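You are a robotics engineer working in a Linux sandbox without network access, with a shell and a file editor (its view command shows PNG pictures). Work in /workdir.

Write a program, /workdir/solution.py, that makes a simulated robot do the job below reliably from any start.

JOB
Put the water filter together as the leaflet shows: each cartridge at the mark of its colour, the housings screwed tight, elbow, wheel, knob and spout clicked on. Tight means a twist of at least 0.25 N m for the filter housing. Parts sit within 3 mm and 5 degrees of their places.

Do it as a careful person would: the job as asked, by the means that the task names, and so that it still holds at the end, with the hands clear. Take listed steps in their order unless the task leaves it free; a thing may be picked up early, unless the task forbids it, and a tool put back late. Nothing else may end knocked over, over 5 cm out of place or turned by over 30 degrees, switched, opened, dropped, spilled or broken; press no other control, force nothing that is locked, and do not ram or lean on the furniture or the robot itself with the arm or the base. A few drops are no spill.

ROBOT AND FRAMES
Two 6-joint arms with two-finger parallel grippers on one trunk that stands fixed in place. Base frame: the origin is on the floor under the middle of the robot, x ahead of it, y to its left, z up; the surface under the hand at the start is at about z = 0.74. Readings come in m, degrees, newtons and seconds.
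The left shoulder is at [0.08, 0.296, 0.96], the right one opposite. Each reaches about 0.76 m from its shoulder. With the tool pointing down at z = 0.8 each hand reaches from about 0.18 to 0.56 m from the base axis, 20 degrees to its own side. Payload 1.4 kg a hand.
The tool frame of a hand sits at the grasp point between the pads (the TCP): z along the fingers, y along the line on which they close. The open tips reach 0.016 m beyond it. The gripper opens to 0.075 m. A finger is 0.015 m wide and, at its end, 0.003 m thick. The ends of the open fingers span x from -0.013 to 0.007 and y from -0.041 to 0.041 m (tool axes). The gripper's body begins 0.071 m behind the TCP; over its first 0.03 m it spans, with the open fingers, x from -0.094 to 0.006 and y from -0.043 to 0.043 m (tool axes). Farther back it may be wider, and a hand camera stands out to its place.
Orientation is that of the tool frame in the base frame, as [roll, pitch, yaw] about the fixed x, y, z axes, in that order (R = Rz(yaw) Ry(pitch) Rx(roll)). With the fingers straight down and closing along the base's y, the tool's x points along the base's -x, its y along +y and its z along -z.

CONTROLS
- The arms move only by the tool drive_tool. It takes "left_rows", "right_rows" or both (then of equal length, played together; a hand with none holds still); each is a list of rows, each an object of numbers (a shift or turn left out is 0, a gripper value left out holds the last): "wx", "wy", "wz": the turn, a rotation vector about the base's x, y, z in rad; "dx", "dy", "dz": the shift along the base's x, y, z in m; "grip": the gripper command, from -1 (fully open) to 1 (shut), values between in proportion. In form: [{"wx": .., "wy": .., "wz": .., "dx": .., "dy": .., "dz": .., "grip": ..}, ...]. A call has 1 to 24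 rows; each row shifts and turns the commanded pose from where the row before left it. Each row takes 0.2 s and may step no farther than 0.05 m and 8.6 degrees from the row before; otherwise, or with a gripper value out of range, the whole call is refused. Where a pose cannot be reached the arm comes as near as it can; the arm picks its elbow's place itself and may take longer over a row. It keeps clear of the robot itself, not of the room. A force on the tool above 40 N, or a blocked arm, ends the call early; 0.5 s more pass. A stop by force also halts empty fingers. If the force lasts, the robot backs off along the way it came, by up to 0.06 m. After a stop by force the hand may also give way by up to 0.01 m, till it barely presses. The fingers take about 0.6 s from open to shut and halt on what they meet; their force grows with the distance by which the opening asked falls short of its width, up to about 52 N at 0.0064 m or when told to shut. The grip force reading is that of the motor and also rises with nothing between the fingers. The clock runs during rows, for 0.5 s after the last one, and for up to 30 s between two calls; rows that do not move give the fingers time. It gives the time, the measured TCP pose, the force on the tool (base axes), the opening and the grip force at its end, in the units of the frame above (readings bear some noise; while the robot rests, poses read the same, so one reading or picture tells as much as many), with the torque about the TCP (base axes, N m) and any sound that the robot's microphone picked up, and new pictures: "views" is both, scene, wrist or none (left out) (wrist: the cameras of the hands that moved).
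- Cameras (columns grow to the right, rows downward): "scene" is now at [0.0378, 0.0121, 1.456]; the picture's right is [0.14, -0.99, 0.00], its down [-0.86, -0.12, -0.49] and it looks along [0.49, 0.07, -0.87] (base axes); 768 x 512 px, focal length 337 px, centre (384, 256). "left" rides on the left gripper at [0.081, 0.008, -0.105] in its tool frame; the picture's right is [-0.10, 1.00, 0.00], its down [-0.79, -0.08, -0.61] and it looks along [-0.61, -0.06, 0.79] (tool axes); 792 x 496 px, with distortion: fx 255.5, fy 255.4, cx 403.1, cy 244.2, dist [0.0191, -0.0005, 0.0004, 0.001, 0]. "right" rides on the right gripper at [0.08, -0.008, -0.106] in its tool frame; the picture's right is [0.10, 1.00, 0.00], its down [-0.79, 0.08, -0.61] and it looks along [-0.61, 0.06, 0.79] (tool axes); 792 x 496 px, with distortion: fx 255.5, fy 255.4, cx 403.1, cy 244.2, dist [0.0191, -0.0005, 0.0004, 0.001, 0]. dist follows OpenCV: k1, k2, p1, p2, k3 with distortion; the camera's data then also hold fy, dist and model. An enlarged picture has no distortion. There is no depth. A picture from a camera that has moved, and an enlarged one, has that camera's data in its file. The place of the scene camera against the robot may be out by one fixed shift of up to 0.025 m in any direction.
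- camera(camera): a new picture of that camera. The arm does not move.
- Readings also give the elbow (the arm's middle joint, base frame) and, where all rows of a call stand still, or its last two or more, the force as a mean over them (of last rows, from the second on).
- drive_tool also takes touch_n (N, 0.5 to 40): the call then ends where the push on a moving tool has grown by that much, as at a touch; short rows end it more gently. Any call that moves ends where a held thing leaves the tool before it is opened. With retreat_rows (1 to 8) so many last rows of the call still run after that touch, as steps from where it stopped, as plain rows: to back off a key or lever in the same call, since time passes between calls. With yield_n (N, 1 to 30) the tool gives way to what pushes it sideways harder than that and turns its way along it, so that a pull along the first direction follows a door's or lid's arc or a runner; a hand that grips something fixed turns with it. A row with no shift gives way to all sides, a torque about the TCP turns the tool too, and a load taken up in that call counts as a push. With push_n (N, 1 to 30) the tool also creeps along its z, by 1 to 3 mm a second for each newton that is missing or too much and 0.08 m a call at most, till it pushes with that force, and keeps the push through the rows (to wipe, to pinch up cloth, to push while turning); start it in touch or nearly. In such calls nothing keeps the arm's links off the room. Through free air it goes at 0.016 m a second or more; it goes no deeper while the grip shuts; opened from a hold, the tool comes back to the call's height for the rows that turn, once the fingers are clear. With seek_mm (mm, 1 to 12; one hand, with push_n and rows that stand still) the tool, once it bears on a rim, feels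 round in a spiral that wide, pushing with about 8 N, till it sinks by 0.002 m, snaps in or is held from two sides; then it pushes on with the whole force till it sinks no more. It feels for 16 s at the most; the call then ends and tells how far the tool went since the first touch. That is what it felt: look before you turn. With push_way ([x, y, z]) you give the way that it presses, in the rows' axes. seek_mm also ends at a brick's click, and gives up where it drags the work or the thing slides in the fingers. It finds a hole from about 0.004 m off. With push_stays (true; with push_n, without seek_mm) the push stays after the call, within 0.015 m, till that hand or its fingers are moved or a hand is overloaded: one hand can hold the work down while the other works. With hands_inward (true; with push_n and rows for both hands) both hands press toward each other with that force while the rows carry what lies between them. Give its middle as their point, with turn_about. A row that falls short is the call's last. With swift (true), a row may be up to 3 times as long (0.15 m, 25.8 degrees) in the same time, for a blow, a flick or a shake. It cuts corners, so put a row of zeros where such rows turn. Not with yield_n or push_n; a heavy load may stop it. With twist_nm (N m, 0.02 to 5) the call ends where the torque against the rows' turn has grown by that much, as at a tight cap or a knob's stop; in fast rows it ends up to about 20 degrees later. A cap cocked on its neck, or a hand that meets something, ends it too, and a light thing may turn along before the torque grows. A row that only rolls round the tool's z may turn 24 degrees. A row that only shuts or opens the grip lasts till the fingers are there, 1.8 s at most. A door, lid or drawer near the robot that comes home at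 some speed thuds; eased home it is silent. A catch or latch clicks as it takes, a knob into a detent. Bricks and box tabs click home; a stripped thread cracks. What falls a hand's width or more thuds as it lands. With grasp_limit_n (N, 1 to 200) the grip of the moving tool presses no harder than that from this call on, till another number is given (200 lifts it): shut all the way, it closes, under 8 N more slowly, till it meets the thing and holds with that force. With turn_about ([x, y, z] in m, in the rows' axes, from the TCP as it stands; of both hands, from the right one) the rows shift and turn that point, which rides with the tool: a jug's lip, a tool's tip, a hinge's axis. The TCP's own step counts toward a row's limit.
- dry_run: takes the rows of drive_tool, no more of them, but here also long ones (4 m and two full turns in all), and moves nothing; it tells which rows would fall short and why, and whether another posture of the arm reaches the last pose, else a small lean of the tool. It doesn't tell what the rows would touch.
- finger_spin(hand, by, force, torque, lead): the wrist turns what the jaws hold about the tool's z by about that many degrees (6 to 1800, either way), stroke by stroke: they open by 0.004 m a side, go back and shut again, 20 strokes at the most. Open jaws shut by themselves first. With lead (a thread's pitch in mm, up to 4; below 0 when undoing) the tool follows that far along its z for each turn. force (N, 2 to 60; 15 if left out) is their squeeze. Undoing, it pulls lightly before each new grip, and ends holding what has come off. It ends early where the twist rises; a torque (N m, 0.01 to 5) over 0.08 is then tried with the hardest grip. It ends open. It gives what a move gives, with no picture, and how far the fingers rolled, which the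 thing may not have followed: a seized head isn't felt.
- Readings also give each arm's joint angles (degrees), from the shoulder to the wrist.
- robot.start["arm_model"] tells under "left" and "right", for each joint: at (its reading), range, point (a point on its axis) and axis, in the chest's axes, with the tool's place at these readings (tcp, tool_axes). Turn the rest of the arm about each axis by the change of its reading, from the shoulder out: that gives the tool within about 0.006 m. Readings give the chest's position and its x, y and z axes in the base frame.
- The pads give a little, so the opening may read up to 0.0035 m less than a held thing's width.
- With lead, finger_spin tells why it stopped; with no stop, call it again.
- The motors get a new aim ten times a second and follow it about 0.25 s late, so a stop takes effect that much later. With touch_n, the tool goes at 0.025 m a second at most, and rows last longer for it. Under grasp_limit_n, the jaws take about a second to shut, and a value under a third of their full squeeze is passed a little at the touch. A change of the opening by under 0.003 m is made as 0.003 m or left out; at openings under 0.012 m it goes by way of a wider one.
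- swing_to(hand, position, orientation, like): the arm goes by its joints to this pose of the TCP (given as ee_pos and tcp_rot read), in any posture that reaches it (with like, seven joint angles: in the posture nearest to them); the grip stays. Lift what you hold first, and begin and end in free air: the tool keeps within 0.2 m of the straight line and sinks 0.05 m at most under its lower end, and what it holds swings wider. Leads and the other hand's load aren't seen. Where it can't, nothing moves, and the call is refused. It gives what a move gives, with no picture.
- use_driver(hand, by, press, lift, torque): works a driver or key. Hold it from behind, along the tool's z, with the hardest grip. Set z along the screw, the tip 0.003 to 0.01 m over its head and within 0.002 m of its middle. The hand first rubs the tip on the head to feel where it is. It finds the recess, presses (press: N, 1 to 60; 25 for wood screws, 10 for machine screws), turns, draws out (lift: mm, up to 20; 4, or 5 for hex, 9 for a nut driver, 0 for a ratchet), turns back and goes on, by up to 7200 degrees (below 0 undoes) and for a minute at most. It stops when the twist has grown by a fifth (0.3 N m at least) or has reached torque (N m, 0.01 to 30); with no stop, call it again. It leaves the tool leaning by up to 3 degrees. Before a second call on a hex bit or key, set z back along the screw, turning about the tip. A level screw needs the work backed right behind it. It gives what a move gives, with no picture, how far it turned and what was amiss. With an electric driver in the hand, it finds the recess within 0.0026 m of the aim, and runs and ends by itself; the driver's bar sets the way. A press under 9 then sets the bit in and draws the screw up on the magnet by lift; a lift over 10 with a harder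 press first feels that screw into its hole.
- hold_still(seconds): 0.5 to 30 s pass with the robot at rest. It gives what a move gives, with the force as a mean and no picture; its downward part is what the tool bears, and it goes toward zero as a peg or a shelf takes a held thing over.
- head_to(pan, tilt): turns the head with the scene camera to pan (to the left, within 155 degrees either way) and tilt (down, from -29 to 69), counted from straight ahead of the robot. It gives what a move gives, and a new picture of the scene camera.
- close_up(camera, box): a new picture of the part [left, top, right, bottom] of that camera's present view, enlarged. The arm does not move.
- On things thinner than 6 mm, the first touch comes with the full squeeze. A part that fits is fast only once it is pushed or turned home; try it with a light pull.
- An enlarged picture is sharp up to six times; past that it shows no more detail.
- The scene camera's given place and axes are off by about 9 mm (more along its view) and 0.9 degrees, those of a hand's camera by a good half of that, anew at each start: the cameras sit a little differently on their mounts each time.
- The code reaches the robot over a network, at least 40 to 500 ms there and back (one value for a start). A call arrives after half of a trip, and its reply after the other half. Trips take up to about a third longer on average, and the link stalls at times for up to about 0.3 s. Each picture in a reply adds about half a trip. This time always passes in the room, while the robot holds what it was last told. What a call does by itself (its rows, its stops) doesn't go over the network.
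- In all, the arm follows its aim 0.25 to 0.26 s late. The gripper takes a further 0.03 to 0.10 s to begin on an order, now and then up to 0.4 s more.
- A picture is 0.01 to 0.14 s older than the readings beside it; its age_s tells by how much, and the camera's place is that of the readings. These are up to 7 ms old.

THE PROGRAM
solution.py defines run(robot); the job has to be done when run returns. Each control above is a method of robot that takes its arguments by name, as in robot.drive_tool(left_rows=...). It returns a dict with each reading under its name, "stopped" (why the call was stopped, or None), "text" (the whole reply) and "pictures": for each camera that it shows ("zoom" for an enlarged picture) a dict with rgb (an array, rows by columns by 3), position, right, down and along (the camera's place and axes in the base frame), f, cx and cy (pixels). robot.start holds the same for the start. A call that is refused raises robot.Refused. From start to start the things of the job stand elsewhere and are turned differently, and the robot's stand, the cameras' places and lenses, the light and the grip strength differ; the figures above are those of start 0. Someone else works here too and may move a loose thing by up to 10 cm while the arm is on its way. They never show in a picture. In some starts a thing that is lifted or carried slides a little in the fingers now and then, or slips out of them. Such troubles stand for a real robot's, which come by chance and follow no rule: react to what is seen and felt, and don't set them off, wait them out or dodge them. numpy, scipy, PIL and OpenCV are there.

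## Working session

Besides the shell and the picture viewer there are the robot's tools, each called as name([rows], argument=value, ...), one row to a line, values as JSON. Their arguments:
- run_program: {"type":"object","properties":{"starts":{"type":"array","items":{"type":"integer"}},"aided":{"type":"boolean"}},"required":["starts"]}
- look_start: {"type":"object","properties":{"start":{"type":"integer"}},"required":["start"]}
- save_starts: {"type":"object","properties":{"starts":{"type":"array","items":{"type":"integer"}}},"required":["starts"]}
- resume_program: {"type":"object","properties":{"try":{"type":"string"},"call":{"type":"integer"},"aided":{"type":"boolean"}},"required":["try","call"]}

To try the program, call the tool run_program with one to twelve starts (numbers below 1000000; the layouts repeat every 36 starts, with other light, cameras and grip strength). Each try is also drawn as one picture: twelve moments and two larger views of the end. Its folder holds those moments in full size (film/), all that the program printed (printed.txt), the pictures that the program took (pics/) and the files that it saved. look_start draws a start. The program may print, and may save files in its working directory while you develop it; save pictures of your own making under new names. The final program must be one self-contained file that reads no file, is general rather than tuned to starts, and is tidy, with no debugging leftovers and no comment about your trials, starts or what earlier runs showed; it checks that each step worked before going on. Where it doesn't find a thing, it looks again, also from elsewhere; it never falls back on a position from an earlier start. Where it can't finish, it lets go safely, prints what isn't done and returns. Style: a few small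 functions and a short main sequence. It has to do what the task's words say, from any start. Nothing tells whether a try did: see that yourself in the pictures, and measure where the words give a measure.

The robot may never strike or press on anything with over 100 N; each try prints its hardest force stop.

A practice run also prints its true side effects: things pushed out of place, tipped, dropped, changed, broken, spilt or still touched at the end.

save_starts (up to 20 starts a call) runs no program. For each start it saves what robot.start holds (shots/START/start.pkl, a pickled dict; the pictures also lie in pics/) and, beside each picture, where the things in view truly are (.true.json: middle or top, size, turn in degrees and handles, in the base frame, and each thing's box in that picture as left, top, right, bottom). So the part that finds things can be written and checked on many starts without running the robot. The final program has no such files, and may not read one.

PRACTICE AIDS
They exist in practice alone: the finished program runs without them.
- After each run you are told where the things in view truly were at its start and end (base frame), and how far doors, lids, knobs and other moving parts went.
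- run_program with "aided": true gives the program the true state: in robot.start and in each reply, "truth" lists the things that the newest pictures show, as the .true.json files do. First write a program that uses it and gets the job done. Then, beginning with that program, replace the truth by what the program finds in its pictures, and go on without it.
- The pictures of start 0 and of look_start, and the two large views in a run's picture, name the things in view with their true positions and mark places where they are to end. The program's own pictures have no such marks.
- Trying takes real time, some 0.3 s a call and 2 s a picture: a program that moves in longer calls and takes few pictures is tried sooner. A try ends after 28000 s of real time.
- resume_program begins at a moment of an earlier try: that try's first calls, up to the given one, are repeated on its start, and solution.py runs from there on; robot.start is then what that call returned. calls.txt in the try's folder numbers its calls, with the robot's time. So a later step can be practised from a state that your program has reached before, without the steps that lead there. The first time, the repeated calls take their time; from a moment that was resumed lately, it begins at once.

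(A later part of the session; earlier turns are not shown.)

```bash
cd /workdir && ls -la . src exp tmp | head -120 && wc -l src/*.py
```

```text
.:
total 128
drwxr-xr-x 11 agent agent  4096 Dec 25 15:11 .
drwxr-xr-x 22 root  root   4096 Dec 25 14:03 ..
drwxr-xr-x  2 agent agent  4096 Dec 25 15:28 __pycache__
drwxr-xr-x  2 agent agent  4096 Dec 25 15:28 exp
-rw-r--r--  1 agent agent   843 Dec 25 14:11 kin.py
-rwxr-xr-x  1 agent agent   184 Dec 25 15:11 mk.sh
drwxr-xr-x  2 agent agent  4096 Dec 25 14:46 old
drwxr-xr-x  2 agent agent  4096 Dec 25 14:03 pics
drwxr-xr-x 28 agent agent  4096 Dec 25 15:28 runs
drwxr-xr-x 50 agent agent  4096 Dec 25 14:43 shots
-rw-r--r--  1 agent agent 73476 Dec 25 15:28 solution.py
drwxr-xr-x  2 agent agent  4096 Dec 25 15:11 src
drwxr-xr-x  3 agent agent  4096 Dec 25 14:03 start0
drwxr-xr-x  2 agent agent  4096 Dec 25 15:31 tmp

exp:
total 72
drwxr-xr-x  2 agent agent 4096 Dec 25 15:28 .
drwxr-xr-x 11 agent agent 4096 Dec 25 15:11 ..
-rw-r--r--  1 agent agent 4585 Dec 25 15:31 devhooks.py
-rw-r--r--  1 agent agent 2034 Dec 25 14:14 e1.py
-rw-r--r--  1 agent agent 4231 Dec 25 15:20 e10.py
-rw-r--r--  1 agent agent 5668 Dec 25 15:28 e11.py
-rw-r--r--  1 agent agent 2188 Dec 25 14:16 e2.py
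-rw-r--r--  1 agent agent 2540 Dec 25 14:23 e3.py
-rw-r--r--  1 agent agent  842 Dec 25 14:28 e4.py
-rw-r--r--  1 agent agent  576 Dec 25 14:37 e5.py
-rw-r--r--  1 agent agent 1243 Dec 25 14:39 e6.py
-rw-r--r--  1 agent agent  471 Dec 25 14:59 e7.py
-rw-r--r--  1 agent agent  736 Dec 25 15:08 e8.py
-rw-r--r--  1 agent agent 1518 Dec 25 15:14 e9.py
-rw-r--r--  1 agent agent 1146 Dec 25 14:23 rob0.py

src:
total 84
drwxr-xr-x  2 agent agent  4096 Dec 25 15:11 .
drwxr-xr-x 11 agent agent  4096 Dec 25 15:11 ..
-rw-r--r--  1 agent agent  8671 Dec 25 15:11 arm.py
-rw-r--r--  1 agent agent  5248 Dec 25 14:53 geom.py
-rw-r--r--  1 agent agent  2552 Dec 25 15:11 job.py
-rw-r--r--  1 agent agent 10761 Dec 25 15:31 parts.py
-rw-r--r--  1 agent agent  8791 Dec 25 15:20 plan.py
-rw-r--r--  1 agent agent  8189 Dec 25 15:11 survey.py
-rw-r--r--  1 agent agent 16191 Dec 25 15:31 vision.py
-rw-r--r--  1 agent agent  3213 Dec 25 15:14 work.py

tmp:
total 4660
drwxr-xr-x  2 agent agent    4096 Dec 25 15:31 .
drwxr-xr-x 11 agent agent    4096 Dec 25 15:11 ..
-rw-r--r--  1 agent agent    4890 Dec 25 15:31 dev.py
-rw-r--r--  1 agent agent   12677 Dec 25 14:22 kin3.pkl
-rw-r--r--  1 agent agent  993617 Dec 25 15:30 m.png
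-rw-r--r--  1 agent agent 3645107 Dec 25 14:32 m2.png
-rw-r--r--  1 agent agent     622 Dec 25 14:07 mont.py
-rw-r--r--  1 agent agent     549 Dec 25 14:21 t1.py
-rw-r--r--  1 agent agent    2195 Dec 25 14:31 t10.py
-rw-r--r--  1 agent agent    1338 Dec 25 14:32 t11.py
-rw-r--r--  1 agent agent    1024 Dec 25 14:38 t12.py
-rw-r--r--  1 agent agent    1513 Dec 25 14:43 t13.py
-rw-r--r--  1 agent agent    1568 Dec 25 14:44 t14.py
-rw-r--r--  1 agent agent    1054 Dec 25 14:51 t15.py
-rw-r--r--  1 agent agent     866 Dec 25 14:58 t16.py
-rw-r--r--  1 agent agent     767 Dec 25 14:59 t17.py
-rw-r--r--  1 agent agent    1144 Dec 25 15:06 t18.py
-rw-r--r--  1 agent agent     807 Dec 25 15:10 t19.py
-rw-r--r--  1 agent agent    1025 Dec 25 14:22 t2.py
-rw-r--r--  1 agent agent     837 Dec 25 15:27 t20.py
-rw-r--r--  1 agent agent     710 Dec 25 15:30 t21.py
-rw-r--r--  1 agent agent     642 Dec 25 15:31 t22.py
-rw-r--r--  1 agent agent     931 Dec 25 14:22 t3.py
-rw-r--r--  1 agent agent    1441 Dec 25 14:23 t4.py
-rw-r--r--  1 agent agent     635 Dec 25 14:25 t5.py
-rw-r--r--  1 agent agent     758 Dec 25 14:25 t6.py
-rw-r--r--  1 agent agent    1394 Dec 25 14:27 t7.py
-rw-r--r--  1 agent agent    3010 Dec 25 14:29 t8.py
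-rw-r--r--  1 agent agent    1399 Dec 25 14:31 t9.py
-rw-r--r--  1 agent agent     984 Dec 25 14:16 u.py
  178 src/arm.py
  164 src/geom.py
   50 src/job.py
  191 src/parts.py
  173 src/plan.py
  167 src/survey.py
  332 src/vision.py
   86 src/work.py
 1341 total
```

```bash
cd /workdir && cat src/geom.py src/vision.py
```

```text
import copy
import math
from functools import partial

import cv2
import numpy as np
from scipy.optimize import least_squares
from scipy.spatial import ConvexHull
from scipy.spatial.transform import Rotation

# ---------------------------------------------------------------- geometry (most of it also takes stacks)

UP = np.array([0.0, 0.0, 1.0])
MM, DEG = 0.001, math.pi / 180
TABLE = 0.74
inv = np.linalg.inv


def norm(v):
    return np.linalg.norm(v, axis=-1)


def unit(v):
    v = np.asarray(v, float)
    return v / (norm(v)[..., None] + 1e-12)


def about(axis, angle):
    angle, i, j = np.asarray(angle, float), (axis + 1) % 3, (axis + 2) % 3
    R = np.zeros(angle.shape + (3, 3))
    R[..., axis, axis] = 1
    R[..., i, i] = R[..., j, j] = np.cos(angle)
    R[..., j, i], R[..., i, j] = np.sin(angle), -np.sin(angle)
    return R


rx, ry, rz = (partial(about, axis) for axis in range(3))


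def rot(w):
    return cv2.Rodrigues(np.asarray(w, float))[0]


def rotvec(R):
    return Rotation.from_matrix(R).as_rotvec()


def pose(R=np.eye(3), p=(0, 0, 0)):
    p = np.asarray(p, float)
    T = np.zeros(np.broadcast_shapes(R.shape[:-2], p.shape[:-1]) + (4, 4))
    T[..., :3, :3], T[..., :3, 3], T[..., 3, 3] = R, p, 1
    return T


def shift(x, y, z):
    """A shift given in mm."""
    return pose(p=np.array([x, y, z]) * MM)


def raised(T, height):
    return pose(p=UP * height) @ T


def apply(T, points):
    points = np.asarray(points, float)
    return points @ T[..., :3, :3].swapaxes(-1, -2) + (T[..., :3, 3] if points.ndim == 1 else T[..., None, :3, 3])


def nudged(T, step, pivot):
    """T shifted by step[:3] and turned by step[3:] about the pivot."""
    R = rot(step[3:])
    return pose(R, pivot + step[:3] - R @ pivot) @ T


def step_between(A, B, pivot):
    """The step with which nudged() takes A to B."""
    D = B @ inv(A)
    moved = np.einsum("...ij,...j->...i", D[..., :3, :3], pivot) + D[..., :3, 3]
    return np.concatenate([moved - pivot, rotvec(D[..., :3, :3])], -1)


def wrap(a):
    return (a + math.pi) % (2 * math.pi) - math.pi


def bearing(v):
    return np.arctan2(v[..., 1], v[..., 0])


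def angle_between(a, b):
    return math.atan2(norm(np.cross(a, b)), np.dot(a, b))


def turn_onto(a, b):
    """The shortest rotation that takes direction a to direction b."""
    return rot(unit(np.cross(a, b) + 1e-9) * angle_between(a, b))


def circle(count):
    return np.arange(count) * 2 * math.pi / count


def tool_axes(heading, lean=0.0):
    """Fingers down and closing level, their tips leaning towards the heading, away from the camera."""
    return rz(heading) @ ry(-np.asarray(lean)) @ np.diag([-1.0, 1.0, -1.0])


# ---------------------------------------------------------------- arm kinematics

SIDE = {"left": 1, "right": -1}
FOOT = {hand: np.array([0.06, 0.3 * side, 0.96]) for hand, side in SIDE.items()}
UPPER, FORE, FORE_BEND = 0.264, math.hypot(0.245, 0.06), math.atan2(0.06, 0.245)
WRIST, HAND = 0.074, np.array([0.044, 0.0, 0.1663])
TOOL0 = np.array([[0.0, 0, 1], [0, 1, 0], [-1, 0, 0]])
Q_LOW = np.radians([-140, -88, 2, -88, -88, -118])
Q_HIGH = np.radians([140, 118, 175, 88, 88, 118])


def forward(hand, q):
    """The tool's pose, and a point and the axis of each joint."""
    q = np.moveaxis(q, -1, 0)
    A = rz(q[0])
    shoulder = FOOT[hand] + 0.02 * A[..., 0]
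    elbow = shoulder + UPPER * (A @ ry(q[1]))[..., 2]
    B = A @ ry(q[1] + q[2] - math.pi / 2)
    wrist = elbow + B @ [0.245, 0, 0.06]
    C = B @ ry(q[3])
    cross = wrist + WRIST * C[..., 0]
    R = C @ rz(q[4]) @ rx(q[5]) @ TOOL0
    points = np.stack([shoulder - 0.02 * A[..., 0], shoulder, elbow, wrist, cross, cross], -2)
    axes = np.stack([A[..., 2], A[..., 1], A[..., 1], A[..., 1], C[..., 2], R[..., 2]], -2)
    return pose(R, cross + R @ HAND), points, axes


def inverse(hand, T):
    """Joint angles for a tool pose, elbow up; beyond the arm's length the elbow comes out straight."""
    R = T[..., :3, :3]
    w = T[..., :3, 3] - R @ HAND - FOOT[hand]
    heading = bearing(w)
    M = rz(-heading) @ R @ TOOL0.T
    pitch = np.arctan2(-M[..., 2, 0], M[..., 0, 0])
    r = norm(w[..., :2]) - 0.02 - WRIST * np.cos(pitch)
    z = w[..., 2] + WRIST * np.sin(pitch)
    bend = np.arccos(((r * r + z * z - UPPER ** 2 - FORE ** 2) / (2 * UPPER * FORE)).clip(-1, 1))
    shoulder = np.arctan2(r, z) - np.arctan2(FORE * np.sin(bend), UPPER + FORE * np.cos(bend))
    elbow = bend + FORE_BEND
    return np.stack([heading, shoulder, elbow, wrap(pitch - shoulder - elbow + math.pi / 2),
                     np.arcsin(M[..., 1, 0].clip(-1, 1)), np.arctan2(-M[..., 1, 2], M[..., 1, 1])], -1)


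def margin(q):
    """How far (rad) the nearest joint is from its stop, or the elbow from straight."""
    return np.minimum(np.minimum(q - Q_LOW, Q_HIGH - q).min(-1), (q[..., 2] - FORE_BEND) * 0.5 - 0.12)


def torques(hand, q, force, point):
    """The joint torques that exert a force at a point of the tool."""
    T, points, axes = forward(hand, q)
    return (np.cross(apply(T, point)[..., None, :] - points, force) * axes).sum(-1)


def pose_of(reading, hand):
    R = Rotation.from_euler("xyz", reading[hand + "_tcp_rot"], degrees=True).as_matrix()
    return pose(R, reading[hand + "_ee_pos"])


# ---------------------------------------------------------------- shapes

# An edge's cue is the mix of log colours that is higher on the thing's side of it; ANY takes every contrast.
ANY, LIGHT, DARK, RED, GREEN, BLUE, YELLOW = range(7)
CUES = np.array([[0, 0, 0], [0.6, 0.3, 0.1], [-0.33, -0.34, -0.33], [1, -1, 0], [-0.6, 1.2, -0.6],
                 [-1, 0, 1], [1, 0, -1]], np.float32)


class Tube:
    """A solid or hollow cylinder along the z of its frame, sized in mm."""

    def __init__(self, z0, z1, outer, inner=0.0, at=np.eye(4)):
        self.back, (self.z0, self.z1, self.outer, self.inner) = inv(at), np.array([z0, z1, outer, inner]) * MM
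        heights = np.linspace(self.z0, self.z1, 2 + int((z1 - z0) / 20))
        rim = rz(circle(12 if outer > 5 else 4))[..., 0] * self.outer
        self.corners = apply(at, np.vstack([rim + z * UP for z in heights]))

    def hides(self, points, eye):
        p = apply(self.back, points)
        d = apply(self.back, eye) - p
        dz = np.where(np.abs(d[:, 2]) < 1e-9, 1e-9, d[:, 2])
        t = np.sort([(self.z0 + 0.3 * MM - p[:, 2]) / dz, (self.z1 - 0.3 * MM - p[:, 2]) / dz], axis=0).clip(0, 1)
        a, b, c = (d[:, :2] ** 2).sum(1) + 1e-12, (p[:, :2] * d[:, :2]).sum(1), (p[:, :2] ** 2).sum(1)

        def within(r):
            root = np.sqrt(np.maximum(b * b - a * (c - r * r), 0))
            return np.maximum(np.minimum((root - b) / a, t[1]) - np.maximum((-root - b) / a, t[0]), 0)

        hollow = within(self.inner + 0.3 * MM) if self.inner else 0
        return within(self.outer - 0.3 * MM) - hollow > 1e-5

    def distance(self, points):
        p = apply(self.back, points)
        r = np.hypot(p[:, 0], p[:, 1])
        a = np.maximum(r - self.outer, (self.inner or -1) - r)
        b = np.maximum(self.z0 - p[:, 2], p[:, 2] - self.z1)
        return np.hypot(np.maximum(a, 0), np.maximum(b, 0)) + np.minimum(np.maximum(a, b), 0)


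class Block:
    """The convex hull of some points given in mm."""

    def __init__(self, corners):
        self.corners = np.array(corners, float) * MM
        self.planes = np.unique(ConvexHull(self.corners).equations.round(6), axis=0)

    def hides(self, points, eye):
        start = points @ self.planes[:, :3].T + self.planes[:, 3]
        rate = self.planes[:, :3] @ eye + self.planes[:, 3] - start
        t = -start / np.where(np.abs(rate) < 1e-12, 1e-12, rate)
        return np.where(rate < 0, t, 0).max(1) + 1e-4 < np.where(rate >= 0, t, 1).min(1).clip(max=1)

    def distance(self, points):
        return (points @ self.planes[:, :3].T + self.planes[:, 3]).max(1)


def lattice(xs, ys, zs):
    return np.stack(np.meshgrid(xs, ys, zs), -1).reshape(-1, 3)


def box(xs, ys, zs):
    return Block(lattice(xs, ys, zs))


class Shape:
    """The edges that a thing shows, and the solids that hide other edges or stand in a hand's way."""

    def __init__(self, *solids):
        self.rims, self.walls, self.lines, self.solids = [], [], [], list(solids)

    def lathe(self, profile, cue, at=np.eye(4), creases=(), skip=()):
        """A turned surface. Its profile (radius, height in mm) runs upwards on the outside."""
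        p = np.array(profile, float) * MM
        normals = unit(np.diff(p, axis=0)[:, ::-1] * [1, -1])
        for i, n in enumerate(normals):
            if n[0] > 0.5 and norm(p[i + 1] - p[i]) > 2.5 * MM:
                self.walls.append((at, p[i], p[i + 1], n, cue))
            if i and i not in skip:
                self.rims.append((at, p[i], normals[i - 1], n, cue, dict(creases).get(i)))
        return self

    def band(self, radius, height, side, cue):
        """A change of colour round a cylinder; the cue's colour lies above it (side 1) or below (-1)."""
        self.rims.append((np.eye(4), np.array([radius, height]) * MM, np.array([1, side * 1e-3]), np.array([1.0, 0]), None, cue))
        return self

    def line(self, a, b, out, cue, faces=None, rounding=0.0):
        """A straight edge; with two face normals it shows only as an outline."""
        self.lines.append((np.array(a) * MM, np.array(b) * MM, unit(out), cue, faces, rounding * MM))
        return self

    def frame(self, middle, half, inset, cue, side=None, rounding=0.0):
        """The sides of a level rectangle; with side 1 or -1 they are the top or bottom edges of a slab."""
        for out in rz(circle(4))[..., 0]:
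            way = np.cross(UP, out)
            at, way = middle + out * (np.abs(out[:2]) @ half), way * (np.abs(way[:2]) @ half - inset)
            self.line(at - way, at + way, out + UP * (side or 0), cue, side and (out, UP * side), rounding)
        return self

    def corners(self):
        return np.vstack([solid.corners for solid in self.solids])

    def edges(self, eye, pitch):
        """Points about `pitch` (rad) apart on the edges seen from the eye: place, tangent, outward, cue."""
        found = [np.zeros((0, 10))]

        def add(at, p, tangent, out, cue):
            rows = np.empty((len(p), 10))
            rows[:, :3], rows[:, 9] = apply(at, p), cue
            rows[:, 3:6], rows[:, 6:9] = tangent @ at[:3, :3].T, out @ at[:3, :3].T
            found.append(rows)

        def spread(a, b, e):
            n = int(min(60, max(2, norm(unit(a - e) - unit(b - e)) / pitch)))
            return a + (b - a) * ((np.arange(n) + 0.7) / (n + 0.4))[:, None]

        for at, (r, z), n0, n1, cue, crease in self.rims:
            e = apply(inv(at), eye)
            radial = rz(circle(int(min(90, max(10, 5.5 * r / norm(e - z * UP) / pitch)))))[..., 0]
            p, tangent = radial * r + z * UP, radial[:, [1, 0, 2]] * [-1, 1, 0]
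            sight = unit(e - p)
            f0, f1 = [(sight * radial).sum(1) * n[0] + sight[:, 2] * n[1] for n in (n0, n1)]
            if cue is not None and n0[0] * n1[1] - n0[1] * n1[0] > 0:
                k = f0 * f1 < 0
                add(at, p[k], tangent[k], radial[k] * (n0 + n1)[0] + UP * (n0 + n1)[1], cue)
            if crease is not None:
                k = np.minimum(f0, f1) > 0.1
                add(at, p[k], tangent[k], radial[k] * (n1 - n0)[0] + UP * (n1 - n0)[1], crease)
        for at, (r0, z0), (r1, z1), n, cue in self.walls:
            e = apply(inv(at), eye)
            c = (n[0] * r0 - n[1] * (e[2] - z0)) / (n[0] * math.hypot(e[0], e[1]) + 1e-9)
            for t in (bearing(e) + math.acos(c), bearing(e) - math.acos(c)) if abs(c) < 1 else ():
                radial = np.array([math.cos(t), math.sin(t), 0])
                a, b = radial * r0 + z0 * UP, radial * r1 + z1 * UP
                add(at, spread(a, b, e), unit(b - a), radial, cue)
        for a, b, out, cue, faces, rounding in self.lines:
            if faces is None or (faces[0] @ (eye - a)) * (faces[1] @ (eye - a)) < 0:
                n = unit(np.cross(b - a, eye - a)) if rounding else out
                add(np.eye(4), spread(a, b, eye) + n * np.sign(n @ out) * rounding, unit(b - a), out, cue)
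        return np.vstack(found)


def hidden(bodies, points, eye):
    """Which points the bodies, a shape and its pose each, hide from the eye."""
    mask = np.zeros(len(points), bool)
    for shape, T in bodies:
        back = inv(T)
        p, e = apply(back, points), apply(back, eye)
        for solid in shape.solids:
            mask |= solid.hides(p, e)
    return mask


def gaps(bodies, points, reach=0.11):
    """The distance of each point from the nearest body, up to the reach."""
    flat = points.reshape(-1, 3)
    gap = np.full(len(flat), reach)
    for shape, T in bodies:
        corners = apply(T, shape.corners())
        near = np.flatnonzero(((flat > corners.min(0) - reach) & (flat < corners.max(0) + reach)).all(1))
        if len(near):
            p = apply(inv(T), flat[near])
            gap[near] = np.min([gap[near]] + [solid.distance(p) for solid in shape.solids], 0)
    return gap.reshape(points.shape[:-1])


# ---------------------------------------------------------------- fitting shapes to pictures


def camera_pose(picture):
    R = np.array([picture["right"], picture["down"], picture["along"]]).T
    return pose(Rotation.from_matrix(R).as_matrix(), picture["position"])


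class Lens:
    """A camera at a pose."""

    def __init__(self, picture, T):
        self.T, self.eye = T, T[:3, 3]
        self.f = np.array([picture["f"], picture.get("fy", picture["f"])])
        self.centre = np.array([picture["cx"], picture["cy"]]) - 0.5
        self.dist = picture.get("dist", [0] * 4)[:4]
        self.size = np.array(picture["rgb"].shape[1::-1])

    def pixels(self, points):
        p = (np.asarray(points) - self.eye) @ self.T[:3, :3]
        x, y = np.moveaxis(p[..., :2] / np.maximum(p[..., 2:], 1e-4), -1, 0).clip(-3, 3)
        k1, k2, p1, p2 = self.dist
        r = x * x + y * y
        k = 1 + k1 * r + k2 * r * r
        return np.stack([x * k + 2 * p1 * x * y + p2 * (r + 2 * x * x),
                         y * k + p1 * (r + 2 * y * y) + 2 * p2 * x * y], -1) * self.f + self.centre

    def shows(self, points, border=4):
        uv = self.pixels(points)
        return ((uv > border) & (uv < self.size - 1 - border)).all(-1)


class View(Lens):
    """A picture, and the bodies that hid things when it was taken."""

    def __init__(self, picture, T, screens=()):
        super().__init__(picture, T)
        self.picture, self.rgb, self.screens = picture, picture["rgb"], list(screens)
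        self.log = np.log(cv2.GaussianBlur(self.rgb.astype(np.float32), (0, 0), 0.9) + 12)

    def behind(self, bodies):
        view = copy.copy(self)
        view.screens = self.screens + bodies
        return view


def sample(image, uv):
    uv = np.asarray(uv, np.float32)
    return cv2.remap(image, uv[..., 0], uv[..., 1], cv2.INTER_LINEAR, borderMode=cv2.BORDER_REPLICATE)


class Trace:
    """The visible edge points of a shape in a view, and how they move when the shape does."""

    def __init__(self, view, shape, X, pivot, gap=6):
        e = shape.edges(apply(inv(X), view.eye), gap / view.f[0])
        p = apply(X, e[:, :3])
        keep = view.shows(p)
        keep[keep] = ~hidden([(shape, X)] + view.screens, p[keep], view.eye)
        e, p = e[keep], p[keep]
        self.view, self.points, self.cue, self.uv = view, p, e[:, 9].astype(int), view.pixels(p)
        slope = np.stack([view.pixels(p + d) - self.uv for d in np.eye(3) * 1e-5], -1) / 1e-5
        along, out = [np.einsum("nij,nj->ni", slope, e[:, k:k + 3] @ X[:3, :3].T) for k in (3, 6)]
        normal = unit(along[:, ::-1] * [1, -1])
        self.normal = normal * np.where((normal * out).sum(1) < 0, -1, 1)[:, None]
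        self.motion = np.concatenate([slope, np.cross((p - pivot)[:, None], slope)], -1)
        self.J = np.einsum("ni,nij->nj", self.normal, self.motion)

    def match(self, reach):
        """For each point the offset (px) of the best edge along its normal, and how clear that edge is."""
        n = len(self.uv)
        if n == 0:
            return np.zeros(0), np.zeros(0)
        s = np.arange(-math.ceil(reach) - 2, math.ceil(reach) + 2.1, 0.5)
        line = self.uv[:, None] + self.normal[:, None] * s[:, None]
        aside = self.normal[:, None, ::-1] * [1, -1]
        colours = sum(sample(self.view.log, line + aside * k) for k in (-1.5, 0, 1.5)) / 3
        step, s = colours[:, :-4] - colours[:, 4:], s[2:-2]
        strength = np.where(self.cue[:, None] == ANY, norm(step) * 0.6, np.einsum("nsc,nc->ns", step, CUES[self.cue]))
        a, b, c = strength[:, :-2], strength[:, 1:-1], strength[:, 2:]
        clear = np.where((b >= a) & (b > c), np.maximum(b, 0) ** 2 / (b * b + 0.06 ** 2), 0)
        rank = clear * np.maximum(b, 0) ** 0.3 * np.exp(-(s[1:-1] / reach) ** 2)
        best = np.arange(n), rank.argmax(1)
        a, b, c = a[best], b[best], c[best]
        return s[1:-1][best[1]] + (0.25 * (a - c) / np.minimum(a - 2 * b + c, -1e-9)).clip(-0.5, 0.5), clear[best]


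def edge_maps(view, kinds, low, high, scale):
    """For each (cue, direction in eighths of a turn) how clear such an edge is at each place of a shrunk crop."""
    crop = cv2.resize(view.log[low[1]:high[1], low[0]:high[0]], None, fx=scale, fy=scale, interpolation=cv2.INTER_AREA)
    gx, gy = [cv2.Sobel(crop, cv2.CV_32F, *d, scale=0.25) for d in ((1, 0), (0, 1))]
    maps = []
    for cue, k in kinds:
        c, s = math.cos(k * math.pi / 4), math.sin(k * math.pi / 4)
        if cue == ANY:
            across, along = [norm(g) * np.float32(0.6) for g in (gx * c + gy * s, gy * c - gx * s)]
        else:
            x, y = gx @ CUES[cue], gy @ CUES[cue]
            across, along = x * c + y * s, np.abs(y * c - x * s)
        g = np.maximum(across - along * 0.8, 0) ** 2
        maps.append(g / (g + 0.06 ** 2))
    return maps


def search(trace, spread):
    """The step, within about three times the spread, that lays the trace best on edges."""
    rng = np.random.default_rng(0)
    pick = rng.permutation(len(trace.uv))[:220]
    uv, motion = trace.uv[pick], trace.motion[pick] @ spread
    sway = np.median(np.sqrt((motion ** 2).sum((1, 2))))
    scale = min(1.0, max(7 / sway, 70 / np.ptp(uv, axis=0).max().clip(1)))
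    low = np.maximum(uv.min(0) - 3 * sway - 8, 0).astype(int)
    high = np.minimum(uv.max(0) + 3 * sway + 8, trace.view.size).astype(int)
    way = np.round(bearing(-trace.normal[pick]) * 4 / math.pi).astype(int) % 8
    kinds, which = np.unique(np.c_[trace.cue[pick], way], axis=0, return_inverse=True)
    maps = edge_maps(trace.view, kinds, low, high, scale)
    uv, motion = (uv - low + 0.5) * scale, (motion * scale).reshape(-1, 6)
    tries, noise = rng.normal(size=(2500, 6)) * 1.2, 0.45
    for width in (7, 5, 3, 3, 1):
        disc = cv2.getStructuringElement(cv2.MORPH_ELLIPSE, (width, width))
        soft = np.array([cv2.GaussianBlur(cv2.dilate(m, disc), (0, 0), 0.3 * width + 0.5) for m in maps])
        at = (uv + (tries @ motion.T).reshape(len(tries), -1, 2)).astype(np.int32)
        score = soft[which.ravel(), at[..., 1].clip(0, soft.shape[1] - 1), at[..., 0].clip(0, soft.shape[2] - 1)].mean(1)
        best = tries[np.argsort(0.004 * (tries ** 2).sum(1) - score)[:40]]
        tries = np.vstack([best, best.repeat(30, 0) + rng.normal(size=(1200, 6)) * noise])
        noise *= 0.55
    return spread @ best[0]


def doubt(shifts, turns, axes=np.eye(3)):
    """A spread of poses: so many mm along, and degrees about, the given axes."""
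    return np.kron(np.eye(2), axes) * np.r_[np.broadcast_to(shifts, 3) * MM, np.broadcast_to(turns, 3) * DEG]


class Fit:
    """The pose X of a shape that lays its edges on those in the views, near the guess within the spread.

    Its share is the part of the edge points that found an edge in the first view.
    """

    def __init__(self, shape, guess, views, pivot, spread, rough=True):
        self.X, self.pivot, self.share, self.count = guess, pivot, 0.0, 0
        self.covariance = spread @ spread.T
        prior = np.diag([0.0] * 6 + [1 / (0.1 * MM) ** 2])
        prior[:6, :6] = inv(self.covariance)
        X, step = guess, np.zeros(7)
        for reach in (8, 5, 3, 2, 2):
            traces = [Trace(view, shape, X, pivot) for view in views]
            if len(traces[0].uv) < 12:
                return
            if reach == 8 and rough:
                X = nudged(X, search(traces[0], spread), pivot)
                continue
            offset, clear = np.concatenate([t.match(reach) for t in traces], axis=1)
            # The seventh unknown is by how much all edges lie further out than drawn.
            J = np.vstack([np.c_[t.J, t.view.f[0] / norm(t.points - t.view.eye)] for t in traces])
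            away, step[:6] = np.r_[step_between(guess, X, pivot), 0], 0
            for tolerance in (0.6 * reach, 0.4 * reach, 0.3 * reach):
                weight = 0.3 * clear / (1 + ((offset - J @ step) / tolerance) ** 2) ** 2
                covariance = inv(J.T @ (J * weight[:, None]) + prior)
                step = covariance @ (J.T @ (weight * offset) - prior @ away)
            X = nudged(X, step[:6], pivot)
        self.X, self.covariance, self.count = X, covariance[:6, :6], len(traces[0].uv)
        self.share = float(np.mean(((np.abs(offset - J @ step) < 1.3) & (clear > 0.3))[:self.count]))
```

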